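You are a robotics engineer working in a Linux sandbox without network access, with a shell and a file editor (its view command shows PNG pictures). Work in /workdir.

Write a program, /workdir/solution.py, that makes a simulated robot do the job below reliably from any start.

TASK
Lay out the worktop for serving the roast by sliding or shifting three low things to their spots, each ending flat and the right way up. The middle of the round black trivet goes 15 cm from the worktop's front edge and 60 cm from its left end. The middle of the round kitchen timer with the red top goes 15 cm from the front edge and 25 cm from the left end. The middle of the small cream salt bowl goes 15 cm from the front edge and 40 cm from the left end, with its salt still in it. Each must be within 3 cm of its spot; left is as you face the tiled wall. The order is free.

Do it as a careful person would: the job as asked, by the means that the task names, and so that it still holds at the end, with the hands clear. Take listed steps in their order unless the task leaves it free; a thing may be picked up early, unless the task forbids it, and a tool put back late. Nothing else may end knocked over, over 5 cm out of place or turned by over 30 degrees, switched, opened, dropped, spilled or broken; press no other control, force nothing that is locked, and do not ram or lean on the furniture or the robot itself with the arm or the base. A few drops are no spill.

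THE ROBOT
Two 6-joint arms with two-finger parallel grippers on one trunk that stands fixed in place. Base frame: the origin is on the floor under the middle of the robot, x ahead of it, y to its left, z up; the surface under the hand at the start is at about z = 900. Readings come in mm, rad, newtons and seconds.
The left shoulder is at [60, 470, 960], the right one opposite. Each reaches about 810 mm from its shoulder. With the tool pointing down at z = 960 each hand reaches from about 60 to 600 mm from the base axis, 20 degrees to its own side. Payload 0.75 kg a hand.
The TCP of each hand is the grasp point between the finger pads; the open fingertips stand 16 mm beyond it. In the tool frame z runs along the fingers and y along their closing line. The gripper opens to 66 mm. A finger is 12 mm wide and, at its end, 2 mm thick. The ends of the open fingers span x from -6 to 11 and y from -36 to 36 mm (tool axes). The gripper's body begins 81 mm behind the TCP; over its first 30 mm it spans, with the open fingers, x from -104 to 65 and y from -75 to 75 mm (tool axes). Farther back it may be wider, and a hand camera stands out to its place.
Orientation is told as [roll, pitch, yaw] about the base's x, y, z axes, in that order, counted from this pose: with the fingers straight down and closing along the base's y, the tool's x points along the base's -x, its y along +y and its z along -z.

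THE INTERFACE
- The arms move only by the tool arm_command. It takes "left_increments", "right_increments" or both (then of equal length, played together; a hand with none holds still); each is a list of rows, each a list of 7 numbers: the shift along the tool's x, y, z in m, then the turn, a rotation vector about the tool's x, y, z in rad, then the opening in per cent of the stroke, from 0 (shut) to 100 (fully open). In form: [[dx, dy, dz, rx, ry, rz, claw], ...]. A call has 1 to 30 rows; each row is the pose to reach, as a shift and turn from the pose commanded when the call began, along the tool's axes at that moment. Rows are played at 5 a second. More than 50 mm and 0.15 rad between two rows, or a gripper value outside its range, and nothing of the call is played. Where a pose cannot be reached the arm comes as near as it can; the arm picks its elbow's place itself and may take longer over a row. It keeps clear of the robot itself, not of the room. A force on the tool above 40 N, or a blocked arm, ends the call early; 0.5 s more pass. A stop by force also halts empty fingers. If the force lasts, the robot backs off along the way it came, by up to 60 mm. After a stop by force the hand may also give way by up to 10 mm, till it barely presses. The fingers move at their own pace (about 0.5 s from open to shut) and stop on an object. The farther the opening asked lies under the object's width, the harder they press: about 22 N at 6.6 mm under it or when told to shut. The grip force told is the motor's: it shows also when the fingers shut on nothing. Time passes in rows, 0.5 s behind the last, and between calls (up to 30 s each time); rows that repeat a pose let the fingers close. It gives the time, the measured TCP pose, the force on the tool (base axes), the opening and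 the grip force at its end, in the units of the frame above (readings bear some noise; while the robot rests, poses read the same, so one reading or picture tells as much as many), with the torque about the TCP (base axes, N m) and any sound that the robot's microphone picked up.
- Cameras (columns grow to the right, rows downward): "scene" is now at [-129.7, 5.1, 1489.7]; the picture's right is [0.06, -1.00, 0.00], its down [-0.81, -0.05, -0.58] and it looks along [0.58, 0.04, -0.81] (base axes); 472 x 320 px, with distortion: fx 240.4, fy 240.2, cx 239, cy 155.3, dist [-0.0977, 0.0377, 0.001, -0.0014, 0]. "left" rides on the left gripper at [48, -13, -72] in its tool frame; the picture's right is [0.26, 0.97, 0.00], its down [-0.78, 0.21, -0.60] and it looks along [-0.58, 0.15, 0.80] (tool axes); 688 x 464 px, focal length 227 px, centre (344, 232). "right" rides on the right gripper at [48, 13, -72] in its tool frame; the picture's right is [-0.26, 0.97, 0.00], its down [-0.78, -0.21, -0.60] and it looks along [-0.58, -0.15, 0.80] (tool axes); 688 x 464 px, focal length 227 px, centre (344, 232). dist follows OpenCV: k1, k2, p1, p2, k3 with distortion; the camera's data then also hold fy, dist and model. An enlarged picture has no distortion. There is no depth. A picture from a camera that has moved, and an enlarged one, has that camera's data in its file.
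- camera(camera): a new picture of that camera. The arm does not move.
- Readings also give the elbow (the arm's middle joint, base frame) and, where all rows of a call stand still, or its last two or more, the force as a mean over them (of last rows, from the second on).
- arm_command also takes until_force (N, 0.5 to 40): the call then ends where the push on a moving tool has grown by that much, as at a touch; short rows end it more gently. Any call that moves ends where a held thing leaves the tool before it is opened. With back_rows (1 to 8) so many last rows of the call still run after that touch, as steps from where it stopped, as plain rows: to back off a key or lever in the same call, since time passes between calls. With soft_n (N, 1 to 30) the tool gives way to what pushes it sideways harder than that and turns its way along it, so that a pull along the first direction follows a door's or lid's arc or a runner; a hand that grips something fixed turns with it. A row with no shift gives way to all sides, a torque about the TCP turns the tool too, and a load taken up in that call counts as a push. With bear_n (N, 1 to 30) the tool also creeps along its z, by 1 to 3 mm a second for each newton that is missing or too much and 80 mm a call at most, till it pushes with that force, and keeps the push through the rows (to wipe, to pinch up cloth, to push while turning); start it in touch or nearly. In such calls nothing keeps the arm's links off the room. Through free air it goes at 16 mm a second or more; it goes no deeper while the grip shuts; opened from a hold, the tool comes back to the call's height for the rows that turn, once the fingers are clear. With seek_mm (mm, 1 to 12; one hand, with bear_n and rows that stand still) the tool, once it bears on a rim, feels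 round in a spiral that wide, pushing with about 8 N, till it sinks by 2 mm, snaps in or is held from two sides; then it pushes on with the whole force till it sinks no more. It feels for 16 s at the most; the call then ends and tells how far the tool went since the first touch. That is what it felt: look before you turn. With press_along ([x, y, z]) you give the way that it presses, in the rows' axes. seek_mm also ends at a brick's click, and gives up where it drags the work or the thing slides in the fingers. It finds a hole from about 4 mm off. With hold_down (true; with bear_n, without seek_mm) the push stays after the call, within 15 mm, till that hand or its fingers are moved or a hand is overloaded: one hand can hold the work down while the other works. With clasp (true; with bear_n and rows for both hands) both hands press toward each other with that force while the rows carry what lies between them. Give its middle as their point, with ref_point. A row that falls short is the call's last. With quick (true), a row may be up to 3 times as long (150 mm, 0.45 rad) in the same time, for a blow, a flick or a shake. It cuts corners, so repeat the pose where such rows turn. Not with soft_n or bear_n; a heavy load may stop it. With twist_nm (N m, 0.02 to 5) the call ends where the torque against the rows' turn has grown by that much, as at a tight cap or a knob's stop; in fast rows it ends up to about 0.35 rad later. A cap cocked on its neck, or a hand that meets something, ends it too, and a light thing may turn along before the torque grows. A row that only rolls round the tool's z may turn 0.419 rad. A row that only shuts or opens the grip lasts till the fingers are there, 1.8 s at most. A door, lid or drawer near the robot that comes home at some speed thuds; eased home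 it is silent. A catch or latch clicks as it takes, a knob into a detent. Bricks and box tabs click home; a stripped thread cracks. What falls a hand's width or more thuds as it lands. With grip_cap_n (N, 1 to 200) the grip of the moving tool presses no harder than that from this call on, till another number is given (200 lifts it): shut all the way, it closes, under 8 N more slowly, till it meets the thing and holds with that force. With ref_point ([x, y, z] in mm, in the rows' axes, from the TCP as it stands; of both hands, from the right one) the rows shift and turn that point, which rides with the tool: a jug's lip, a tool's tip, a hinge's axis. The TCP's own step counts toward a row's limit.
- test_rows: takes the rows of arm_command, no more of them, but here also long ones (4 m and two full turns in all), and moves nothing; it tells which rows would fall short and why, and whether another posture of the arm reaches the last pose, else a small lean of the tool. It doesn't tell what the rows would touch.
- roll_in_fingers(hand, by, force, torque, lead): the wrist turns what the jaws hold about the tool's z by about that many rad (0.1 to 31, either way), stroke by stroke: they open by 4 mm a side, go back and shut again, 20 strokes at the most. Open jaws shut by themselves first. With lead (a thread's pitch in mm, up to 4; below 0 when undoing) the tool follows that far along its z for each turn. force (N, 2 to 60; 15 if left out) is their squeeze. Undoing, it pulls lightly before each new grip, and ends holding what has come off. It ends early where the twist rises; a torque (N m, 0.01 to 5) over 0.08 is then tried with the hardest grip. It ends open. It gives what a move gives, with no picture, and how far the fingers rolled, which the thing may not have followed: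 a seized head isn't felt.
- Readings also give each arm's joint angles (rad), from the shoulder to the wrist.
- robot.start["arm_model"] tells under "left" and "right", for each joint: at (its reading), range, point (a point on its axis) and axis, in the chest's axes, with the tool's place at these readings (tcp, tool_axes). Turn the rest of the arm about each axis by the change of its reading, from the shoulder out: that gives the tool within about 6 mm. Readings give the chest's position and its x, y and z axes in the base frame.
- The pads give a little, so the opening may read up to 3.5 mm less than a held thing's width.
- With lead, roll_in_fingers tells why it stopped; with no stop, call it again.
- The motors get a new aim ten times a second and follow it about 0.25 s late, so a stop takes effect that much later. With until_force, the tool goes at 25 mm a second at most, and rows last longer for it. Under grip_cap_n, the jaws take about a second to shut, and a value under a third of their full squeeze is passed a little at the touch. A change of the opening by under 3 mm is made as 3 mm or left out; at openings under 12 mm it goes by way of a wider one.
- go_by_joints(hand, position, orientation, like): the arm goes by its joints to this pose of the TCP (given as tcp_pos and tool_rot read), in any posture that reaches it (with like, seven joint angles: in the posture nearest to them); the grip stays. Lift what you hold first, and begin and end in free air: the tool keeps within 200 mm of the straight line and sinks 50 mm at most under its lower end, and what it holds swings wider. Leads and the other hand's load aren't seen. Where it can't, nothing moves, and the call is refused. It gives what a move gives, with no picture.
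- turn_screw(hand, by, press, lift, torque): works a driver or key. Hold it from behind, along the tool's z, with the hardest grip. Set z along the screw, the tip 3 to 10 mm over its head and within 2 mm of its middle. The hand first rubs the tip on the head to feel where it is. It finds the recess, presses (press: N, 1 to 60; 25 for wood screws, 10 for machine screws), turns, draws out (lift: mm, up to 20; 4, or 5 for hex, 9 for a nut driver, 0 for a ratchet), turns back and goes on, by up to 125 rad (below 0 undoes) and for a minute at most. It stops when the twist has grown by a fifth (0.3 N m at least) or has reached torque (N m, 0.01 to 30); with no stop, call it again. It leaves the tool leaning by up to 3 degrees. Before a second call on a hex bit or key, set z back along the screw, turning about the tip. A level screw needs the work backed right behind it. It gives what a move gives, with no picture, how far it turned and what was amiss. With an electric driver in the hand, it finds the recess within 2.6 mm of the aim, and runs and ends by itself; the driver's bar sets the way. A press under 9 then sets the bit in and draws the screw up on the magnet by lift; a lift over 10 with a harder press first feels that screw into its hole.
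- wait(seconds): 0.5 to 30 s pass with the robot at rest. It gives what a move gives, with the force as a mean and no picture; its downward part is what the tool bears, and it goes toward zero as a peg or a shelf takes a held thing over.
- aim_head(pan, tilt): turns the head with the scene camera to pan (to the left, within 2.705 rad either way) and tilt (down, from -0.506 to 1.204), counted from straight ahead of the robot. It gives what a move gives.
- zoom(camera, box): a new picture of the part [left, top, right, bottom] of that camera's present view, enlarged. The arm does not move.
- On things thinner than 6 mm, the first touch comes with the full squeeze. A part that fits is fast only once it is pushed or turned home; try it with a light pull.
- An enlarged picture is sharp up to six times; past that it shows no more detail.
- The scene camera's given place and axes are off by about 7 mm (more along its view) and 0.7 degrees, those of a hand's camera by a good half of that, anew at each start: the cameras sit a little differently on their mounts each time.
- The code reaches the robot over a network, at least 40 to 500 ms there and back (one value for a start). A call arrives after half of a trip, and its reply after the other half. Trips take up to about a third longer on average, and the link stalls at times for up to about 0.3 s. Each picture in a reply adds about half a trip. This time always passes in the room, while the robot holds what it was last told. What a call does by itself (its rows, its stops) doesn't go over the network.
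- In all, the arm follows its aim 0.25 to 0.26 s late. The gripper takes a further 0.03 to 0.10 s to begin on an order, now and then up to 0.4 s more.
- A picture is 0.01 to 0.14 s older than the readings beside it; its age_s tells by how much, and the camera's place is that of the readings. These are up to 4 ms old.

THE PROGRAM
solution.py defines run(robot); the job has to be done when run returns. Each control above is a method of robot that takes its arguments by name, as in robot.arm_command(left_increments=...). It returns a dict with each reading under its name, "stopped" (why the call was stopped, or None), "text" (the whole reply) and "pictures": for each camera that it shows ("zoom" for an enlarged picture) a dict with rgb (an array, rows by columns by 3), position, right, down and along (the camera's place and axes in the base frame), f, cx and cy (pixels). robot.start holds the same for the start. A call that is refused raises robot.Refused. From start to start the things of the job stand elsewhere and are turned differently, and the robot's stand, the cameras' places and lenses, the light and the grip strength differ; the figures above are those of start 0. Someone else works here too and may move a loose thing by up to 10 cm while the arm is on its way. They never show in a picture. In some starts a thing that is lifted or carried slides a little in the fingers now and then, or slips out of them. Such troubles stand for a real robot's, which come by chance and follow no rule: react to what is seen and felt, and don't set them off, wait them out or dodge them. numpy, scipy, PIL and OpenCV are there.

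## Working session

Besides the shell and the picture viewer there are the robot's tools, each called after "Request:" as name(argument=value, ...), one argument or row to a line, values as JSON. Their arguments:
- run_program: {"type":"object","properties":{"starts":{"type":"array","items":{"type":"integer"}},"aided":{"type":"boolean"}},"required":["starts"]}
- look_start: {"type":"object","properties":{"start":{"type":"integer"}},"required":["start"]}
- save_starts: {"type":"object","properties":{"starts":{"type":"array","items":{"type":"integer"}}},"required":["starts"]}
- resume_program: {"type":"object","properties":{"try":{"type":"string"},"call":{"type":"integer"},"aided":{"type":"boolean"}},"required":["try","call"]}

Start 0 reads:
time: 0.0
left_tcp_pos: [275.0, 93.6, 1091.9]
left_tool_rot: [0.011, 0.005, -0.002]
left_wrist_force: [0.5, 1.1, -0.2]
left_torque: [0.04, 0.0, 0.03]
left_finger_gap: 66.0
left_gripper_force: 0.1
left_joint angles: [1.052, 0.286, 0.0, 1.08, 0.0, 1.785, 1.051]
left_elbow: [130.0, 347.1, 1231.0]
right_tcp_pos: [308.2, -174.1, 1092.7]
right_tool_rot: [-0.009, 0.007, 0.002]
right_wrist_force: [0.2, -0.3, 0.3]
right_torque: [0.0, -0.04, 0.02]
right_finger_gap: 66.0
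right_gripper_force: 0.1
right_joint angles: [0.873, 0.108, 0.0, 1.328, 0.0, 1.717, 0.869]
right_elbow: [119.0, -400.1, 1251.9]
chest position: [-0.2, 0.1, 960.0]
chest axes: [[1.0, -0.0002, 0.0], [0.0002, 1.0, 0.0], [0.0, 0.0, 1.0]]
head pan, tilt: [0.065, 0.949]
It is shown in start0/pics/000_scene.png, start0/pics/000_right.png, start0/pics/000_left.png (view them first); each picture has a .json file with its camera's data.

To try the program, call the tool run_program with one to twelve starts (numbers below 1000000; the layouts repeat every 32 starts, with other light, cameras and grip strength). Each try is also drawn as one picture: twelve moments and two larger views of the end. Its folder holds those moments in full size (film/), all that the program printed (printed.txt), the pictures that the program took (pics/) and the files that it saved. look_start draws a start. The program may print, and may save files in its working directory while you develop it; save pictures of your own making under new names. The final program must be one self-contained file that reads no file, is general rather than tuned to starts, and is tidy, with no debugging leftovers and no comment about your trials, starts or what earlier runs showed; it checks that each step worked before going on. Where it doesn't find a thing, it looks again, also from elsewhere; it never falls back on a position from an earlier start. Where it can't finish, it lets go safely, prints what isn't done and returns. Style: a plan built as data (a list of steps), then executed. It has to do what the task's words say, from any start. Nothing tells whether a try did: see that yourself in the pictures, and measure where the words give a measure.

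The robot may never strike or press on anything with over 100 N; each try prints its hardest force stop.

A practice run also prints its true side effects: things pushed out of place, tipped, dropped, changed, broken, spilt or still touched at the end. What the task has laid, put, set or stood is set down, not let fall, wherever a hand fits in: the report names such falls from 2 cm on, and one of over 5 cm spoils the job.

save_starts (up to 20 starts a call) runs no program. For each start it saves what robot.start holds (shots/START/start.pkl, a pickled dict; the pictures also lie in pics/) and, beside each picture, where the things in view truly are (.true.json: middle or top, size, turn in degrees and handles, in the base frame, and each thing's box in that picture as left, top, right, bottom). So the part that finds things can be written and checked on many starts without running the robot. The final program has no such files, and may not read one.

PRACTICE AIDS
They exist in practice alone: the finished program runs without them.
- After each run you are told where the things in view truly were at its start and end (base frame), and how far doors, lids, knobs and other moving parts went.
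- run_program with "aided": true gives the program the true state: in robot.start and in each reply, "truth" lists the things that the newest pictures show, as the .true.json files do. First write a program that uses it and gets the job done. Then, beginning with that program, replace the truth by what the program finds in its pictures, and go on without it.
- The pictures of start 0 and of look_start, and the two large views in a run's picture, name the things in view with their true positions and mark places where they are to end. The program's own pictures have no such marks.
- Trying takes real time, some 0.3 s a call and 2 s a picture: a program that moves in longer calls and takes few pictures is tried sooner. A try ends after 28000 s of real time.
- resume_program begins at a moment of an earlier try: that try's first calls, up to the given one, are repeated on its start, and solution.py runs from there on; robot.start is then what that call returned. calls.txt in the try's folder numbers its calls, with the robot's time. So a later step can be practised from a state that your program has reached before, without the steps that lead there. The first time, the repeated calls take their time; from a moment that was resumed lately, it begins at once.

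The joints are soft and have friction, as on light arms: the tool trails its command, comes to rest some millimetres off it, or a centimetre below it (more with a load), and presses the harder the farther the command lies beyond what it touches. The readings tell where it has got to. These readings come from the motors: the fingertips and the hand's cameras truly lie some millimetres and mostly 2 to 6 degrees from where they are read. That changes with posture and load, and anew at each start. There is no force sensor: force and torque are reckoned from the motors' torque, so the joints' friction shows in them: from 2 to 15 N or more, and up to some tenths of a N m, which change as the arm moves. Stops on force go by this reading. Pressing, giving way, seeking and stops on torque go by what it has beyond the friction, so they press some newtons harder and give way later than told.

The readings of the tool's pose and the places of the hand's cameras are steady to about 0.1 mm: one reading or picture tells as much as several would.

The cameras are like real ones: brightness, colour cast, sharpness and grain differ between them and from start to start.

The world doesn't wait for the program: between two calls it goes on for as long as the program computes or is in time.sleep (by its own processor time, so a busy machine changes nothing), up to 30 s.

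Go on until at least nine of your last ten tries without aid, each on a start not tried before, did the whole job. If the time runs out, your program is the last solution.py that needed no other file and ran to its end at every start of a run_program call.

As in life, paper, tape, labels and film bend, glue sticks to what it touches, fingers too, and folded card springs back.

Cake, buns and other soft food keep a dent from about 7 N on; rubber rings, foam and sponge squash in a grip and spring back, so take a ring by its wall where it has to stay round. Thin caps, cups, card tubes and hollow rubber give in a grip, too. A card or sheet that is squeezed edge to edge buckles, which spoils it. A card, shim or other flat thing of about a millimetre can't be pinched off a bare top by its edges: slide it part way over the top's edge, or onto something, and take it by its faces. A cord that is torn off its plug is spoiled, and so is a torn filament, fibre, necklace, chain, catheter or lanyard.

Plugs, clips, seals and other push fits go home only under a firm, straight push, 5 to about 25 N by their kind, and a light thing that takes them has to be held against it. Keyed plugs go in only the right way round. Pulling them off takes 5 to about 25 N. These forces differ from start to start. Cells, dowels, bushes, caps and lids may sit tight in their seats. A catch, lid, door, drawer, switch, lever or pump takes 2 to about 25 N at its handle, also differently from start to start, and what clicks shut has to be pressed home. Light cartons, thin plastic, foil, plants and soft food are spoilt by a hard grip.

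```bash
cd /workdir; ls -laR . | head -50; cat start0/pics/*.json; nproc; python3 -V
```

```text
.:
total 16
drwxr-xr-x  4 agent agent 4096 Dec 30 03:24 .
drwxr-xr-x 22 root  root  4096 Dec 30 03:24 ..
drwxr-xr-x  2 agent agent 4096 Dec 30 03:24 pics
drwxr-xr-x  3 agent agent 4096 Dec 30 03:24 start0

./pics:
total 8
drwxr-xr-x 2 agent agent 4096 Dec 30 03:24 .
drwxr-xr-x 4 agent agent 4096 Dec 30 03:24 ..

./start0:
total 12
drwxr-xr-x 3 agent agent 4096 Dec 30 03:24 .
drwxr-xr-x 4 agent agent 4096 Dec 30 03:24 ..
drwxr-xr-x 2 agent agent 4096 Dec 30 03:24 pics

./start0/pics:
total 1152
drwxr-xr-x 2 agent agent   4096 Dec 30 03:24 .
drwxr-xr-x 3 agent agent   4096 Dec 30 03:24 ..
-rw-r--r-- 1 agent agent    193 Jan  1  1970 000_left.json
-rw-r--r-- 1 agent agent 474592 Jan  1  1970 000_left.png
-rw-r--r-- 1 agent agent    198 Jan  1  1970 000_right.json
-rw-r--r-- 1 agent agent 471800 Jan  1  1970 000_right.png
-rw-r--r-- 1 agent agent    272 Jan  1  1970 000_scene.json
-rw-r--r-- 1 agent agent 206615 Jan  1  1970 000_scene.png
{"position": [226.9, 79.5, 1164.3], "right": [-0.2546, 0.9669, 0.0115], "down": [0.779, 0.1981, 0.5949], "along": [0.573, 0.1605, -0.8037], "f": 227.1, "cx": 344.0, "cy": 232.0, "age_s": 0.042}{"position": [259.8, -161.2, 1166.7], "right": [0.2543, 0.9671, -0.0091], "down": [0.7797, -0.1994, 0.5935], "along": [0.5721, -0.158, -0.8048], "f": 227.1, "cx": 344.0, "cy": 232.0, "age_s": 0.032}{"position": [-129.7, 5.1, 1489.7], "right": [0.0645, -0.9979, 0.0], "down": [-0.8113, -0.0525, -0.5823], "along": [0.5811, 0.0376, -0.813], "f": 240.4, "cx": 239.0, "cy": 155.3, "fy": 240.2, "dist": [-0.0977, 0.0377, 0.001, -0.0014, 0], "model": "radial", "age_s": 0.023}2
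Python 3.13.15
```

View /workdir/start0/pics/000_scene.png

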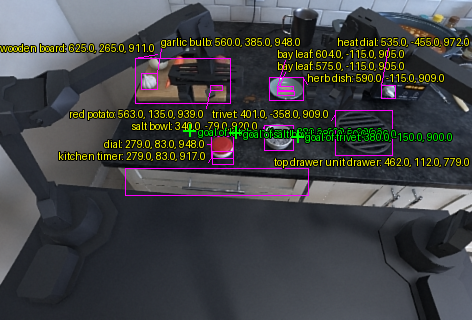

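View /workdir/start0/pics/000_left.png

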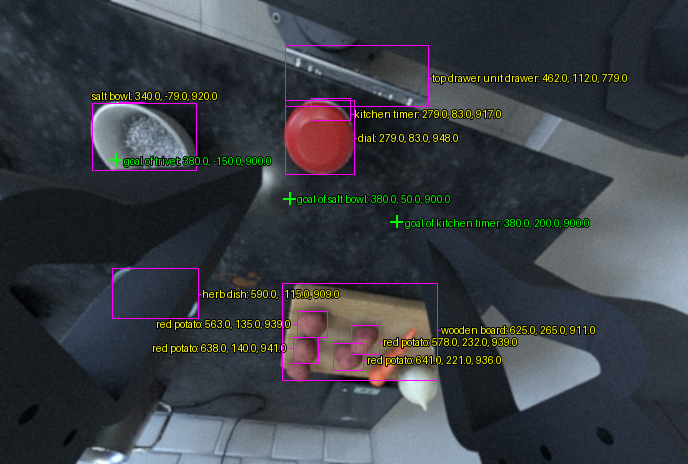

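View /workdir/start0/pics/000_right.png

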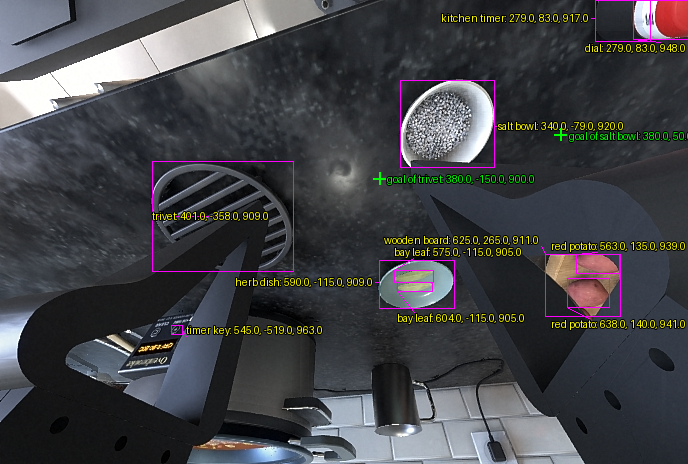

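Request:
save_starts(
  starts=[0,1,2,3,4,5,6,7,8,9,10,11,12,13,14,15],
)

```text
shots/0: start.pkl, pics/000_scene.true.json, pics/000_right.true.json, pics/000_left.true.json
shots/1: start.pkl, pics/000_scene.true.json, pics/000_right.true.json, pics/000_left.true.json
shots/2: start.pkl, pics/000_scene.true.json, pics/000_right.true.json, pics/000_left.true.json
shots/3: start.pkl, pics/000_scene.true.json, pics/000_right.true.json, pics/000_left.true.json
shots/4: start.pkl, pics/000_scene.true.json, pics/000_right.true.json, pics/000_left.true.json
shots/5: start.pkl, pics/000_scene.true.json, pics/000_right.true.json, pics/000_left.true.json
shots/6: start.pkl, pics/000_scene.true.json, pics/000_right.true.json, pics/000_left.true.json
shots/7: start.pkl, pics/000_scene.true.json, pics/000_right.true.json, pics/000_left.true.json
shots/8: start.pkl, pics/000_scene.true.json, pics/000_right.true.json, pics/000_left.true.json
shots/9: start.pkl, pics/000_scene.true.json, pics/000_right.true.json, pics/000_left.true.json
shots/10: start.pkl, pics/000_scene.true.json, pics/000_right.true.json, pics/000_left.true.json
shots/11: start.pkl, pics/000_scene.true.json, pics/000_right.true.json, pics/000_left.true.json
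shots/12: start.pkl, pics/000_scene.true.json, pics/000_right.true.json, pics/000_left.true.json
shots/13: start.pkl, pics/000_scene.true.json, pics/000_right.true.json, pics/000_left.true.json
shots/14: start.pkl, pics/000_scene.true.json, pics/000_right.true.json, pics/000_left.true.json
shots/15: start.pkl, pics/000_scene.true.json, pics/000_right.true.json, pics/000_left.true.json
```

Request:
look_start(
  start=1,
)

```text
time: 0.0
left_tcp_pos: [286.5, 48.3, 1091.1]
left_tool_rot: [0.01, 0.007, -0.002]
left_wrist_force: [0.0, 0.5, 0.0]
left_torque: [-0.04, 0.02, 0.0]
left_finger_gap: 66.0
left_gripper_force: 0.1
left_joint angles: [1.077, 0.506, 0.0, 0.735, 0.002, 1.915, 1.077]
left_elbow: [153.0, 296.0, 1194.0]
right_tcp_pos: [333.0, -253.4, 1093.3]
right_tool_rot: [-0.007, 0.007, 0.002]
right_wrist_force: [-0.1, -0.6, 0.4]
right_torque: [0.02, 0.02, -0.03]
right_finger_gap: 66.0
right_gripper_force: 0.0
right_joint angles: [0.67, -0.024, 0.0, 1.491, 0.0, 1.686, 0.668]
right_elbow: [101.0, -437.9, 1261.0]
chest position: [0.1, 0.0, 960.0]
chest axes: [[1.0, 0.0, 0.0], [0.0, 1.0, 0.0], [0.0, 0.0, 1.0]]
head pan, tilt: [-0.131, 0.869]
pictures: runs/002_start1/pics/000_scene.png, runs/002_start1/pics/000_right.png, runs/002_start1/pics/000_left.png
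```

Request:
save_starts(
  starts=[16,17,18,19,20,21,22,23],
)

```text
shots/16: start.pkl, pics/000_scene.true.json, pics/000_right.true.json, pics/000_left.true.json
shots/17: start.pkl, pics/000_scene.true.json, pics/000_right.true.json, pics/000_left.true.json
shots/18: start.pkl, pics/000_scene.true.json, pics/000_right.true.json, pics/000_left.true.json
shots/19: start.pkl, pics/000_scene.true.json, pics/000_right.true.json, pics/000_left.true.json
shots/20: start.pkl, pics/000_scene.true.json, pics/000_right.true.json, pics/000_left.true.json
shots/21: start.pkl, pics/000_scene.true.json, pics/000_right.true.json, pics/000_left.true.json
shots/22: start.pkl, pics/000_scene.true.json, pics/000_right.true.json, pics/000_left.true.json
shots/23: start.pkl, pics/000_scene.true.json, pics/000_right.true.json, pics/000_left.true.json
```

```bash
cd /workdir; ls . shots shots/0 shots/0/pics; cat shots/0/pics/000_scene.true.json; python3 -c "
import pickle
d=pickle.load(open('shots/0/start.pkl','rb'))
for k,v in d.items():
    if k=='pictures':
        for c,p in v.items(): print(c,{a:(b if a!='rgb' else b.shape) for a,b in p.items()})
    else: print(k,repr(v))
"
```

```text
.:
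pics
runs
shots
start0

shots:
0
1
10
11
12
13
14
15
16
17
18
19
2
20
21
22
23
3
4
5
6
7
8
9

shots/0:
pics
start.pkl

shots/0/pics:
000_left.json
000_left.png
000_left.true.json
000_right.json
000_right.png
000_right.true.json
000_scene.json
000_scene.png
000_scene.true.json
{"time_s": 0.0, "things": [{"name": "kitchen timer", "centre": [279.0, 83.0, 917.0], "size": [62.0, 62.0, 34.0], "yaw": 89.0, "tilt": 0, "foot_top_z": [900.0, 934.0], "box": [212, 151, 233, 164]}, {"name": "salt bowl", "centre": [340.0, -79.0, 920.0], "size": [84.0, 82.0, 41.0], "yaw": -144.0, "tilt": 0, "foot_top_z": [900.0, 941.0], "box": [264, 125, 293, 150]}, {"name": "trivet", "centre": [401.0, -358.0, 909.0], "size": [180.0, 180.0, 18.0], "yaw": 102.0, "tilt": 0, "foot_top_z": [900.0, 918.0], "box": [335, 110, 392, 155]}, {"name": "dial", "centre": [279.0, 83.0, 948.0], "moves": "turns", "axis": [0.0, 0.0, -1.0], "pivot": [279.0, 83.0, 939.0], "now": 0.0, "shut_open": [0.0, 355.0], "box": [211, 136, 233, 158]}, {"name": "red potato", "centre": [563.0, 135.0, 939.0], "size": [53.0, 46.0, 41.0], "yaw": -45.0, "tilt": 25, "foot_top_z": [906.0, 971.0], "box": [210, 85, 222, 90]}, {"name": "bay leaf", "centre": [575.0, -115.0, 905.0], "size": [65.0, 25.0, 1.0], "yaw": -86.0, "tilt": 0, "foot_top_z": [904.0, 905.0], "box": [277, 91, 294, 95]}, {"name": "herb dish", "centre": [590.0, -115.0, 909.0], "size": [124.0, 121.0, 19.0], "yaw": -90.0, "tilt": 0, "foot_top_z": [900.0, 919.0], "box": [269, 77, 303, 100]}, {"name": "bay leaf", "centre": [604.0, -115.0, 905.0], "size": [61.0, 24.0, 1.0], "yaw": -95.0, "tilt": 0, "foot_top_z": [904.0, 905.0], "box": [277, 86, 293, 90]}, {"name": "red potato", "centre": [578.0, 232.0, 939.0], "size": [56.0, 46.0, 41.0], "yaw": -61.0, "tilt": 38, "foot_top_z": [902.0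, 977.0]}, {"name": "top drawer unit drawer", "centre": [462.0, 112.0, 779.0], "handles": [[217.0, 112.0, 797.0]], "moves": "slides", "axis": [-1.0, 0.0, 0.0], "now": 0.0, "shut_open": [0.0, 475.0], "box": [125, 168, 308, 195]}, {"name": "heat dial", "centre": [535.0, -455.0, 972.0], "handles": [[528.0, -455.0, 972.0]], "moves": "turns", "axis": [1.0, 0.0, 0.0], "pivot": [544.0, -455.0, 972.0], "now": -60.0, "shut_open": [-60.0, 60.0], "box": [381, 85, 395, 98]}, {"name": "red potato", "centre": [638.0, 140.0, 941.0], "size": [58.0, 46.0, 41.0], "yaw": 16.0, "tilt": 29, "foot_top_z": [911.0, 971.0]}, {"name": "red potato", "centre": [641.0, 221.0, 936.0], "size": [58.0, 46.0, 41.0], "yaw": -72.0, "tilt": 39, "foot_top_z": [905.0, 968.0]}, {"name": "wooden board", "centre": [625.0, 265.0, 911.0], "size": [330.0, 240.0, 22.0], "yaw": -87.0, "tilt": 0, "foot_top_z": [900.0, 922.0], "box": [135, 58, 230, 103]}, {"name": "garlic bulb", "centre": [560.0, 385.0, 948.0], "size": [56.0, 56.0, 51.0], "yaw": -90.0, "tilt": 0, "foot_top_z": [922.0, 973.0], "box": [141, 73, 157, 89]}, {"name": "timer key", "centre": [545.0, -519.0, 963.0], "handles": [[543.0, -519.0, 963.0]], "moves": "slides", "axis": [1.0, 0.0, 0.0], "now": -0.0, "shut_open": [0.0, 2.0]}]}stopped None
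text 'time: 0.0\nleft_tcp_pos: [275.0, 93.6, 1091.9]\nleft_tool_rot: [0.011, 0.005, -0.002]\nleft_wrist_force: [0.5, 1.1, -0.2]\nleft_torque: [0.04, 0.0, 0.03]\nleft_finger_gap: 66.0\nleft_gripper_force: 0.1\nleft_joint angles: [1.052, 0.286, 0.0, 1.08, 0.0, 1.785, 1.051]\nleft_elbow: [130.0, 347.1, 1231.0]\nright_tcp_pos: [308.2, -174.1, 1092.7]\nright_tool_rot: [-0.009, 0.007, 0.002]\nright_wrist_force: [0.2, -0.3, 0.3]\nright_torque: [0.0, -0.04, 0.02]\nright_finger_gap: 66.0\nright_gripper_force: 0.1\nright_joint angles: [0.873, 0.108, 0.0, 1.328, 0.0, 1.717, 0.869]\nright_elbow: [119.0, -400.1, 1251.9]\nchest position: [-0.2, 0.1, 960.0]\nchest axes: [[1.0, -0.0002, 0.0], [0.0002, 1.0, 0.0], [0.0, 0.0, 1.0]]\nhead pan, tilt: [0.065, 0.949]'
time 0.0
left_tcp_pos [275.0, 93.6, 1091.9]
left_tool_rot [0.011, 0.005, -0.002]
left_wrist_force [0.5, 1.1, -0.2]
left_torque [0.04, 0.0, 0.03]
left_finger_gap 66.0
left_gripper_force 0.1
left_joint angles [1.052, 0.286, 0.0, 1.08, 0.0, 1.785, 1.051]
left_elbow [130.0, 347.1, 1231.0]
right_tcp_pos [308.2, -174.1, 1092.7]
right_tool_rot [-0.009, 0.007, 0.002]
right_wrist_force [0.2, -0.3, 0.3]
right_torque [0.0, -0.04, 0.02]
right_finger_gap 66.0
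right_gripper_force 0.1
right_joint angles [0.873, 0.108, 0.0, 1.328, 0.0, 1.717, 0.869]
right_elbow [119.0, -400.1, 1251.9]
chest position [-0.2, 0.1, 960.0]
chest axes [[1.0, -0.0002, 0.0], [0.0002, 1.0, 0.0], [0.0, 0.0, 1.0]]
head pan, tilt [0.065, 0.949]
scene {'position': array([-129.7,    5.1, 1489.7]), 'right': array([ 0.0645, -0.9979,  0.    ]), 'down': array([-0.8113, -0.0525, -0.5823]), 'along': array([ 0.5811,  0.0376, -0.813 ]), 'f': 240.4, 'cx': 239.0, 'cy': 155.3, 'fy': 240.2, 'dist': array([-0.0977,  0.0377,  0.001 , -0.0014,  0.    ]), 'model': 'radial', 'age_s': 0.023, 'rgb': (320, 472, 3)}
right {'position': array([ 259.8, -161.2, 1166.7]), 'right': array([ 0.2543,  0.9671, -0.0091]), 'down': array([ 0.7797, -0.1994,  0.5935]), 'along': array([ 0.5721, -0.158 , -0.8048]), 'f': 227.1, 'cx': 344.0, 'cy': 232.0, 'age_s': 0.032, 'rgb': (464, 688, 3)}
left {'position': array([ 226.9,   79.5, 1164.3]), 'right': array([-0.2546,  0.9669,  0.0115]), 'down': array([0.779 , 0.1981, 0.5949]), 'along': array([ 0.573 ,  0.1605, -0.8037]), 'f': 227.1, 'cx': 344.0, 'cy': 232.0, 'age_s': 0.042, 'rgb': (464, 688, 3)}
arm_model {'left': {'at': [1.05191, 0.28606, 0.0, 1.08123, 0.0, 1.78582, 1.04999], 'range': [[-3.05433, 3.05433], [-1.81514, 1.22173], [0.0, 0.0], [0.03491, 3.10669], [-3.05433, 3.05433], [-1.8326, 2.19911], [-3.05433, 3.05433]], 'point': [[60.0, 470.0, -48.0], [60.0, 470.0, 0.0], [60.0, 470.0, 0.0], [130.3, 346.9, 271.0], [227.5, 176.8, 311.4], [276.0, 91.7, 331.6], [275.4, 92.8, 226.9]], 'axis': [[0.0, 0.0, -1.0], [0.8684, 0.4959, 0.0], [0.0, 0.0, 0.0], [0.8684, 0.4959, 0.0], [-0.4857, 0.8504, -0.2022], [0.8684, 0.4959, -0.0001], [0.0057, -0.0099, 0.9999]], 'slides': [False, False, False, False, False, False, False], 'tcp': [275.0, 93.7, 131.9], 'tool_axes':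 [[-1.0, 0.001, 0.0049], [0.0011, 1.0, 0.0099], [-0.0049, 0.0099, -0.9999]]}, 'right': {'at': [0.87232, 0.10751, 0.0, 1.32767, 0.0, 1.71758, 0.86917], 'range': [[-3.05433, 3.05433], [-1.81514, 1.22173], [0.0, 0.0], [0.03491, 3.10669], [-3.05433, 3.05433], [-1.8326, 2.19911], [-3.05433, 3.05433]], 'point': [[60.0, -470.0, -48.1], [60.0, -470.0, 0.0], [60.0, -470.0, 0.0], [118.8, -400.0, 291.9], [246.2, -248.3, 318.9], [309.9, -172.4, 332.4], [309.2, -173.3, 227.7]], 'axis': [[0.0, 0.0, 1.0], [-0.7658, 0.6431, 0.0], [0.0, 0.0, 0.0], [-0.7658, 0.6431, 0.0], [0.6372, 0.7588, 0.1352], [-0.7658, 0.6431, 0.0], [-0.0071, -0.0085, -0.9999]], 'slides': [False, False, False, False, False, False, False], 'tcp': [308.6, -174.1, 132.7], 'tool_axes': [[-1.0, -0.0022, 0.0063], [-0.0023, 1.0, -0.0085], [-0.0063, -0.0085, -0.9999]]}}
```

```bash
cd /workdir; cat > tr.py <<'E'
import json,glob,pickle,sys
import numpy as np
def truth(s):
    T={}
    for c in ('scene','left','right'):
        for t in json.load(open(f'shots/{s}/pics/000_{c}.true.json'))['things']:
            T.setdefault((t['name'],tuple(t['centre'])),t)
    return T
if __name__=='__main__':
  for s in range(24):
    T=truth(s)
    d=pickle.load(open(f'shots/{s}/start.pkl','rb'))
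    print(s,d['left_tcp_pos'],d['right_tcp_pos'],d['head pan, tilt'],d['pictures']['scene']['position'],d['pictures']['scene']['rgb'].shape,d['pictures']['left']['rgb'].shape)
    for n in ('kitchen timer','salt bowl','trivet','herb dish','wooden board','top drawer unit drawer','heat dial'):
        for k,t in T.items():
            if k[0]==n: print('    ',n,t['centre'],t.get('size'),t.get('yaw'),t.get('handles'))
    print('     others',sorted(set(k[0] for k in T)-{'kitchen timer','salt bowl','trivet','herb dish','wooden board','top drawer unit drawer','heat dial'}))
E
python3 tr.py
```

```text
0 [275.0, 93.6, 1091.9] [308.2, -174.1, 1092.7] [0.065, 0.949] [-129.7    5.1 1489.7] (320, 472, 3) (464, 688, 3)
     kitchen timer [279.0, 83.0, 917.0] [62.0, 62.0, 34.0] 89.0 None
     salt bowl [340.0, -79.0, 920.0] [84.0, 82.0, 41.0] -144.0 None
     trivet [401.0, -358.0, 909.0] [180.0, 180.0, 18.0] 102.0 None
     herb dish [590.0, -115.0, 909.0] [124.0, 121.0, 19.0] -90.0 None
     wooden board [625.0, 265.0, 911.0] [330.0, 240.0, 22.0] -87.0 None
     top drawer unit drawer [462.0, 112.0, 779.0] None None [[217.0, 112.0, 797.0]]
     heat dial [535.0, -455.0, 972.0] None None [[528.0, -455.0, 972.0]]
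     others ['bay leaf', 'dial', 'garlic bulb', 'red potato', 'timer key']
1 [286.5, 48.3, 1091.1] [333.0, -253.4, 1093.3] [-0.131, 0.869] [-125.2  -10.7 1496.2] (320, 472, 3) (464, 688, 3)
     kitchen timer [340.0, -12.0, 917.0] [62.0, 62.0, 34.0] -33.0 None
     salt bowl [444.0, -127.0, 920.0] [84.0, 82.0, 41.0] -26.0 None
     trivet [375.0, -363.0, 909.0] [180.0, 180.0, 18.0] -43.0 None
     herb dish [590.0, -165.0, 909.0] [124.0, 121.0, 19.0] -90.0 None
     wooden board [625.0, 215.0, 911.0] [330.0, 240.0, 22.0] -87.0 None
     top drawer unit drawer [462.0, 62.0, 779.0] None None [[217.0, 62.0, 797.0]]
     heat dial [536.0, -505.0, 972.0] None None [[528.0, -505.0, 972.0]]
     others ['bay leaf', 'dial', 'garlic bulb', 'red potato']
2 [276.1, 88.8, 1091.1] [267.4, -112.7, 1117.1] [0.103, 0.941] [-129.4    8.  1490.4] (320, 472, 3) (464, 688, 3)
     kitchen timer [384.0, 34.0, 917.0] [62.0, 62.0, 34.0] -95.0 None
     salt bowl [456.0, -64.0, 920.0] [84.0, 82.0, 41.0] 180.0 None
     trivet [445.0, -242.0, 909.0] [180.0, 180.0, 18.0] -2.0 None
     herb dish [640.0, -115.0, 909.0] [124.0, 121.0, 19.0] -90.0 None
     top drawer unit drawer [512.0, 112.0, 779.0] None None [[267.0, 112.0, 797.0]]
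     others ['bay leaf', 'dial', 'red potato']
3 [309.6, 172.3, 1093.0] [277.4, -84.2, 1092.0] [0.061, 0.915] [-127.4    4.9 1492.4] (320, 472, 3) (464, 688, 3)
     kitchen timer [356.0, 228.0, 917.0] [62.0, 62.0, 34.0] -34.0 None
     salt bowl [338.0, 10.0, 920.0] [84.0, 82.0, 41.0] 104.0 None
     trivet [402.0, -213.0, 909.0] [180.0, 180.0, 18.0] -161.0 None
     herb dish [590.0, -15.0, 909.0] [124.0, 121.0, 19.0] -90.0 None
     wooden board [625.0, 365.0, 911.0] [330.0, 240.0, 22.0] -87.0 None
     top drawer unit drawer [462.0, 212.0, 779.0] None None [[217.0, 212.0, 797.0]]
     heat dial [536.0, -355.0, 972.0] None None [[528.0, -355.0, 972.0]]
     others ['bay leaf', 'dial', 'garlic bulb', 'red potato']
4 [279.3, 79.3, 1091.5] [300.7, -188.2, 1092.9] [-0.079, 0.733] [-117.6   -6.9 1507.9] (320, 472, 3) (464, 688, 3)
     kitchen timer [329.0, 15.0, 917.0] [62.0, 62.0, 34.0] -110.0 None
     salt bowl [442.0, -132.0, 920.0] [84.0, 82.0, 41.0] 11.0 None
     trivet [396.0, -319.0, 909.0] [180.0, 180.0, 18.0] 79.0 None
     herb dish [640.0, -165.0, 909.0] [124.0, 121.0, 19.0] -90.0 None
     top drawer unit drawer [512.0, 62.0, 779.0] None None [[267.0, 62.0, 797.0]]
     heat dial [585.0, -505.0, 972.0] None None [[578.0, -505.0, 972.0]]
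     others ['bay leaf', 'dial', 'garlic bulb', 'red potato']
5 [288.5, 34.0, 1090.5] [298.9, -293.2, 1160.0] [-0.202, 0.681] [-116.9  -18.6 1512.7] (320, 472, 3) (464, 688, 3)
     kitchen timer [405.0, 25.0, 917.0] [62.0, 62.0, 34.0] -83.0 None
     salt bowl [494.0, -166.0, 920.0] [84.0, 82.0, 41.0] 71.0 None
     trivet [397.0, -451.0, 909.0] [180.0, 180.0, 18.0] -98.0 None
     herb dish [640.0, -215.0, 909.0] [124.0, 121.0, 19.0] -90.0 None
     wooden board [675.0, 165.0, 911.0] [330.0, 240.0, 22.0] -87.0 None
     top drawer unit drawer [512.0, 12.0, 779.0] None None [[267.0, 12.0, 797.0]]
     others ['bay leaf', 'dial', 'garlic bulb', 'red potato']
6 [306.5, 178.3, 1092.7] [272.1, -99.5, 1091.8] [0.18, 0.864] [-125.5   14.8 1496.6] (320, 472, 3) (464, 688, 3)
     kitchen timer [384.0, 209.0, 917.0] [62.0, 62.0, 34.0] -30.0 None
     salt bowl [396.0, 14.0, 920.0] [84.0, 82.0, 41.0] -8.0 None
     trivet [425.0, -338.0, 909.0] [180.0, 180.0, 18.0] -9.0 None
     herb dish [590.0, -15.0, 909.0] [124.0, 121.0, 19.0] -90.0 None
     wooden board [625.0, 365.0, 911.0] [330.0, 240.0, 22.0] -87.0 None
     top drawer unit drawer [462.0, 212.0, 779.0] None None [[217.0, 212.0, 797.0]]
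     heat dial [536.0, -355.0, 972.0] None None [[528.0, -355.0, 972.0]]
     others ['bay leaf', 'dial', 'garlic bulb', 'red potato']
7 [287.8, 41.0, 1090.8] [331.5, -255.0, 1092.8] [-0.058, 1.018] [-134.2   -4.2 1484.6] (320, 472, 3) (464, 688, 3)
     kitchen timer [334.0, -30.0, 917.0] [62.0, 62.0, 34.0] 117.0 None
     salt bowl [385.0, -146.0, 920.0] [84.0, 82.0, 41.0] 17.0 None
     trivet [352.0, -348.0, 909.0] [180.0, 180.0, 18.0] 109.0 None
     herb dish [590.0, -165.0, 909.0] [124.0, 121.0, 19.0] -90.0 None
     wooden board [625.0, 215.0, 911.0] [330.0, 240.0, 22.0] -87.0 None
     top drawer unit drawer [462.0, 62.0, 779.0] None None [[217.0, 62.0, 797.0]]
     heat dial [536.0, -505.0, 972.0] None None [[528.0, -505.0, 972.0]]
     others ['bay leaf', 'dial', 'garlic bulb', 'red potato', 'timer key']
8 [260.2, 129.4, 1092.2] [269.7, -107.0, 1092.0] [0.117, 1.058] [-137.5    8.2 1481.8] (320, 472, 3) (464, 688, 3)
     kitchen timer [403.0, 119.0, 917.0] [62.0, 62.0, 34.0] 107.0 None
     salt bowl [401.0, -1.0, 920.0] [84.0, 82.0, 41.0] -171.0 None
     trivet [355.0, -268.0, 909.0] [180.0, 180.0, 18.0] -99.0 None
     herb dish [590.0, -15.0, 909.0] [124.0, 121.0, 19.0] -90.0 None
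     top drawer unit drawer [462.0, 212.0, 779.0] None None [[217.0, 212.0, 797.0]]
     heat dial [535.0, -355.0, 972.0] None None [[528.0, -355.0, 972.0]]
     others ['bay leaf', 'dial', 'red potato', 'timer key']
9 [300.2, 188.6, 1137.9] [285.4, -52.6, 1091.2] [0.045, 0.852] [-123.6    3.7 1497.7] (320, 472, 3) (464, 688, 3)
     kitchen timer [412.0, 204.0, 917.0] [62.0, 62.0, 34.0] -88.0 None
     salt bowl [431.0, 35.0, 920.0] [84.0, 82.0, 41.0] -34.0 None
     trivet [411.0, -286.0, 909.0] [180.0, 180.0, 18.0] 99.0 None
     herb dish [640.0, -15.0, 909.0] [124.0, 121.0, 19.0] -90.0 None
     top drawer unit drawer [512.0, 212.0, 779.0] None None [[267.0, 212.0, 797.0]]
     others ['bay leaf', 'dial', 'red potato']
10 [286.9, 45.5, 1090.4] [345.3, -317.8, 1093.1] [-0.253, 0.771] [-121.9  -21.9 1504.6] (320, 472, 3) (464, 688, 3)
     kitchen timer [311.0, -71.0, 917.0] [62.0, 62.0, 34.0] -5.0 None
     salt bowl [446.0, -156.0, 920.0] [84.0, 82.0, 41.0] -18.0 None
     trivet [322.0, -472.0, 909.0] [180.0, 180.0, 18.0] 179.0 None
     herb dish [590.0, -165.0, 909.0] [124.0, 121.0, 19.0] -90.0 None
     wooden board [625.0, 215.0, 911.0] [330.0, 240.0, 22.0] -87.0 None
     top drawer unit drawer [462.0, 62.0, 779.0] None None [[217.0, 62.0, 797.0]]
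     others ['bay leaf', 'beef roast', 'dial', 'garlic bulb', 'red potato', 'slow cooker pot']
11 [289.5, 19.6, 1089.6] [315.6, -274.4, 1113.7] [-0.11, 0.689] [-115.9  -10.  1511.9] (320, 472, 3) (464, 688, 3)
     kitchen timer [329.0, -5.0, 917.0] [62.0, 62.0, 34.0] -32.0 None
     salt bowl [347.0, -142.0, 920.0] [84.0, 82.0, 41.0] 11.0 None
     trivet [387.0, -468.0, 909.0] [180.0, 180.0, 18.0] -87.0 None
     herb dish [590.0, -165.0, 909.0] [124.0, 121.0, 19.0] -90.0 None
     wooden board [625.0, 215.0, 911.0] [330.0, 240.0, 22.0] -87.0 None
     top drawer unit drawer [462.0, 62.0, 779.0] None None [[217.0, 62.0, 797.0]]
     others ['bay leaf', 'clear key', 'dial', 'garlic bulb', 'red potato', 'timer key']
12 [272.6, 99.0, 1092.4] [277.1, -85.3, 1091.8] [-0.042, 1.021] [-134.5   -3.  1484.3] (320, 472, 3) (464, 688, 3)
     kitchen timer [462.0, 140.0, 917.0] [62.0, 62.0, 34.0] 125.0 None
     salt bowl [418.0, -29.0, 920.0] [84.0, 82.0, 41.0] 36.0 None
     trivet [477.0, -257.0, 909.0] [180.0, 180.0, 18.0] 6.0 None
     herb dish [640.0, -65.0, 909.0] [124.0, 121.0, 19.0] -90.0 None
     top drawer unit drawer [512.0, 162.0, 779.0] None None [[267.0, 162.0, 797.0]]
     others ['bay leaf', 'dial', 'red potato']
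13 [287.0, 47.2, 1090.7] [299.1, -189.7, 1092.6] [-0.042, 0.651] [-113.8   -3.9 1515.4] (320, 472, 3) (464, 688, 3)
     kitchen timer [333.0, 43.0, 917.0] [62.0, 62.0, 34.0] -4.0 None
     salt bowl [349.0, -156.0, 920.0] [84.0, 82.0, 41.0] 38.0 None
     trivet [392.0, -394.0, 909.0] [180.0, 180.0, 18.0] -35.0 None
     herb dish [590.0, -165.0, 909.0] [124.0, 121.0, 19.0] -90.0 None
     wooden board [625.0, 215.0, 911.0] [330.0, 240.0, 22.0] -87.0 None
     top drawer unit drawer [462.0, 62.0, 779.0] None None [[217.0, 62.0, 797.0]]
     heat dial [535.0, -505.0, 972.0] None None [[528.0, -505.0, 972.0]]
     others ['bay leaf', 'dial', 'garlic bulb', 'red potato']
14 [300.4, 470.2, 1158.3] [292.1, -299.9, 1170.1] [-0.311, 0.922] [-131.5  -24.2 1491.8] (320, 472, 3) (464, 688, 3)
     kitchen timer [380.0, -18.0, 917.0] [62.0, 62.0, 34.0] -154.0 None
     salt bowl [494.0, -170.0, 920.0] [84.0, 82.0, 41.0] -136.0 None
     trivet [409.0, -445.0, 909.0] [180.0, 180.0, 18.0] -129.0 None
     herb dish [640.0, -215.0, 909.0] [124.0, 121.0, 19.0] -90.0 None
     others ['bay leaf', 'dial', 'garlic bulb']
15 [268.7, 109.9, 1092.8] [311.7, -168.4, 1092.4] [-0.049, 0.876] [-125.    -4.1 1495.5] (320, 472, 3) (464, 688, 3)
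     kitchen timer [421.0, 129.0, 917.0] [62.0, 62.0, 34.0] 45.0 None
     salt bowl [439.0, -91.0, 920.0] [84.0, 82.0, 41.0] -86.0 None
     trivet [340.0, -336.0, 909.0] [180.0, 180.0, 18.0] -7.0 None
     herb dish [590.0, -115.0, 909.0] [124.0, 121.0, 19.0] -90.0 None
     wooden board [625.0, 265.0, 911.0] [330.0, 240.0, 22.0] -87.0 None
     top drawer unit drawer [462.0, 112.0, 779.0] None None [[217.0, 112.0, 797.0]]
     heat dial [536.0, -455.0, 972.0] None None [[528.0, -455.0, 972.0]]
     others ['bay leaf', 'dial', 'garlic bulb', 'red potato', 'timer key']
16 [288.3, 35.5, 1090.9] [298.0, -191.4, 1093.6] [-0.12, 0.935] [-129.2   -9.4 1490.8] (320, 472, 3) (464, 688, 3)
     kitchen timer [305.0, -36.0, 917.0] [62.0, 62.0, 34.0] 37.0 None
     salt bowl [421.0, -108.0, 920.0] [84.0, 82.0, 41.0] 156.0 None
     trivet [341.0, -290.0, 909.0] [180.0, 180.0, 18.0] 159.0 None
     herb dish [590.0, -165.0, 909.0] [124.0, 121.0, 19.0] -90.0 None
     wooden board [625.0, 215.0, 911.0] [330.0, 240.0, 22.0] -87.0 None
     top drawer unit drawer [462.0, 62.0, 779.0] None None [[217.0, 62.0, 797.0]]
     heat dial [536.0, -505.0, 972.0] None None [[528.0, -505.0, 972.0]]
     others ['bay leaf', 'dial', 'red potato']
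17 [297.0, 193.9, 1092.7] [285.1, -54.8, 1112.0] [0.274, 1.044] [-138.7   19.3 1482.7] (320, 472, 3) (464, 688, 3)
     kitchen timer [460.0, 256.0, 917.0] [62.0, 62.0, 34.0] 44.0 None
     salt bowl [431.0, 87.0, 920.0] [84.0, 82.0, 41.0] 70.0 None
     trivet [406.0, -190.0, 909.0] [180.0, 180.0, 18.0] -15.0 None
     herb dish [640.0, 35.0, 909.0] [124.0, 121.0, 19.0] -90.0 None
     top drawer unit drawer [512.0, 262.0, 779.0] None None [[267.0, 262.0, 797.0]]
     heat dial [586.0, -305.0, 972.0] None None [[578.0, -305.0, 972.0]]
     others ['bay leaf', 'dial', 'red potato']
18 [386.9, 306.9, 1092.2] [288.2, -38.8, 1091.1] [0.183, 0.892] [-127.3   14.7 1494.3] (320, 472, 3) (464, 688, 3)
     kitchen timer [396.0, 244.0, 917.0] [62.0, 62.0, 34.0] 127.0 None
     salt bowl [330.0, 130.0, 920.0] [84.0, 82.0, 41.0] -26.0 None
     trivet [376.0, -230.0, 909.0] [180.0, 180.0, 18.0] 149.0 None
     herb dish [590.0, 85.0, 909.0] [124.0, 121.0, 19.0] -90.0 None
     wooden board [625.0, 465.0, 911.0] [330.0, 240.0, 22.0] -87.0 None
     top drawer unit drawer [462.0, 312.0, 779.0] None None [[217.0, 312.0, 797.0]]
     heat dial [536.0, -255.0, 972.0] None None [[528.0, -255.0, 972.0]]
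     others ['bay leaf', 'dial', 'garlic bulb', 'red potato']
19 [264.1, 120.0, 1134.8] [266.5, -113.9, 1092.3] [0.054, 0.838] [-122.7    4.6 1498.6] (320, 472, 3) (464, 688, 3)
     kitchen timer [353.0, 113.0, 917.0] [62.0, 62.0, 34.0] 116.0 None
     salt bowl [413.0, -75.0, 920.0] [84.0, 82.0, 41.0] -34.0 None
     trivet [389.0, -278.0, 909.0] [180.0, 180.0, 18.0] -99.0 None
     herb dish [590.0, -115.0, 909.0] [124.0, 121.0, 19.0] -90.0 None
     wooden board [625.0, 265.0, 911.0] [330.0, 240.0, 22.0] -87.0 None
     top drawer unit drawer [462.0, 112.0, 779.0] None None [[217.0, 112.0, 797.0]]
     heat dial [535.0, -455.0, 972.0] None None [[528.0, -455.0, 972.0]]
     others ['bay leaf', 'dial', 'garlic bulb', 'red potato']
20 [347.1, 234.3, 1093.0] [280.6, -73.7, 1092.0] [0.068, 0.997] [-132.9    5.1 1486.1] (320, 472, 3) (464, 688, 3)
     kitchen timer [360.0, 204.0, 917.0] [62.0, 62.0, 34.0] -144.0 None
     salt bowl [362.0, 11.0, 920.0] [84.0, 82.0, 41.0] -63.0 None
     trivet [361.0, -257.0, 909.0] [180.0, 180.0, 18.0] 68.0 None
     herb dish [590.0, -15.0, 909.0] [124.0, 121.0, 19.0] -90.0 None
     wooden board [625.0, 365.0, 911.0] [330.0, 240.0, 22.0] -87.0 None
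     top drawer unit drawer [462.0, 212.0, 779.0] None None [[217.0, 212.0, 797.0]]
     others ['bay leaf', 'carrot', 'dial', 'garlic bulb', 'red potato']
21 [305.8, 179.5, 1091.9] [271.7, -102.4, 1092.0] [0.086, 0.784] [-120.2    7.5 1503.3] (320, 472, 3) (464, 688, 3)
     kitchen timer [315.0, 261.0, 917.0] [62.0, 62.0, 34.0] 61.0 None
     salt bowl [445.0, 37.0, 920.0] [84.0, 82.0, 41.0] -49.0 None
     trivet [370.0, -182.0, 909.0] [180.0, 180.0, 18.0] -112.0 None
     herb dish [590.0, -15.0, 909.0] [124.0, 121.0, 19.0] -90.0 None
     wooden board [625.0, 365.0, 911.0] [330.0, 240.0, 22.0] -87.0 None
     top drawer unit drawer [462.0, 212.0, 779.0] None None [[217.0, 212.0, 797.0]]
     heat dial [536.0, -355.0, 972.0] None None [[528.0, -355.0, 972.0]]
     others ['bay leaf', 'dial', 'garlic bulb', 'red potato']
22 [299.1, 190.8, 1135.1] [286.4, -46.1, 1091.2] [0.129, 0.812] [-122.   11. 1501.] (320, 472, 3) (464, 688, 3)
     kitchen timer [378.0, 193.0, 917.0] [62.0, 62.0, 34.0] 172.0 None
     salt bowl [348.0, 45.0, 920.0] [84.0, 82.0, 41.0] 50.0 None
     trivet [385.0, -220.0, 909.0] [180.0, 180.0, 18.0] 1.0 None
     herb dish [590.0, -15.0, 909.0] [124.0, 121.0, 19.0] -90.0 None
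     wooden board [625.0, 365.0, 911.0] [330.0, 240.0, 22.0] -87.0 None
     top drawer unit drawer [462.0, 212.0, 779.0] None None [[217.0, 212.0, 797.0]]
     heat dial [535.0, -355.0, 972.0] None None [[528.0, -355.0, 972.0]]
     others ['bay leaf', 'dial', 'garlic bulb', 'red potato']
23 [281.6, 69.0, 1091.1] [309.7, -171.6, 1092.5] [-0.145, 0.819] [-122.6  -12.4 1500.4] (320, 472, 3) (464, 688, 3)
     kitchen timer [431.0, 86.0, 917.0] [62.0, 62.0, 34.0] -84.0 None
     salt bowl [488.0, -65.0, 920.0] [84.0, 82.0, 41.0] -126.0 None
     trivet [385.0, -398.0, 909.0] [180.0, 180.0, 18.0] 171.0 None
     herb dish [640.0, -115.0, 909.0] [124.0, 121.0, 19.0] -90.0 None
     top drawer unit drawer [512.0, 112.0, 779.0] None None [[267.0, 112.0, 797.0]]
     heat dial [586.0, -455.0, 972.0] None None [[578.0, -455.0, 972.0]]
     others ['bay leaf', 'dial', 'red potato']
```

```bash
cd /workdir; python3 -c "
import pickle,numpy as np
from PIL import Image,ImageDraw
for g in range(2):
    W=Image.new('RGB',(472*3,320*4))
    for i in range(12):
        s=g*12+i
        d=pickle.load(open(f'shots/{s}/start.pkl','rb'))
        im=Image.fromarray(d['pictures']['scene']['rgb']); ImageDraw.Draw(im).text((5,5),str(s),fill='yellow')
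        W.paste(im,((i%3)*472,(i//3)*320))
    W.save(f'pics/sheet{g}.png')
"
```

```text
(no output)
```

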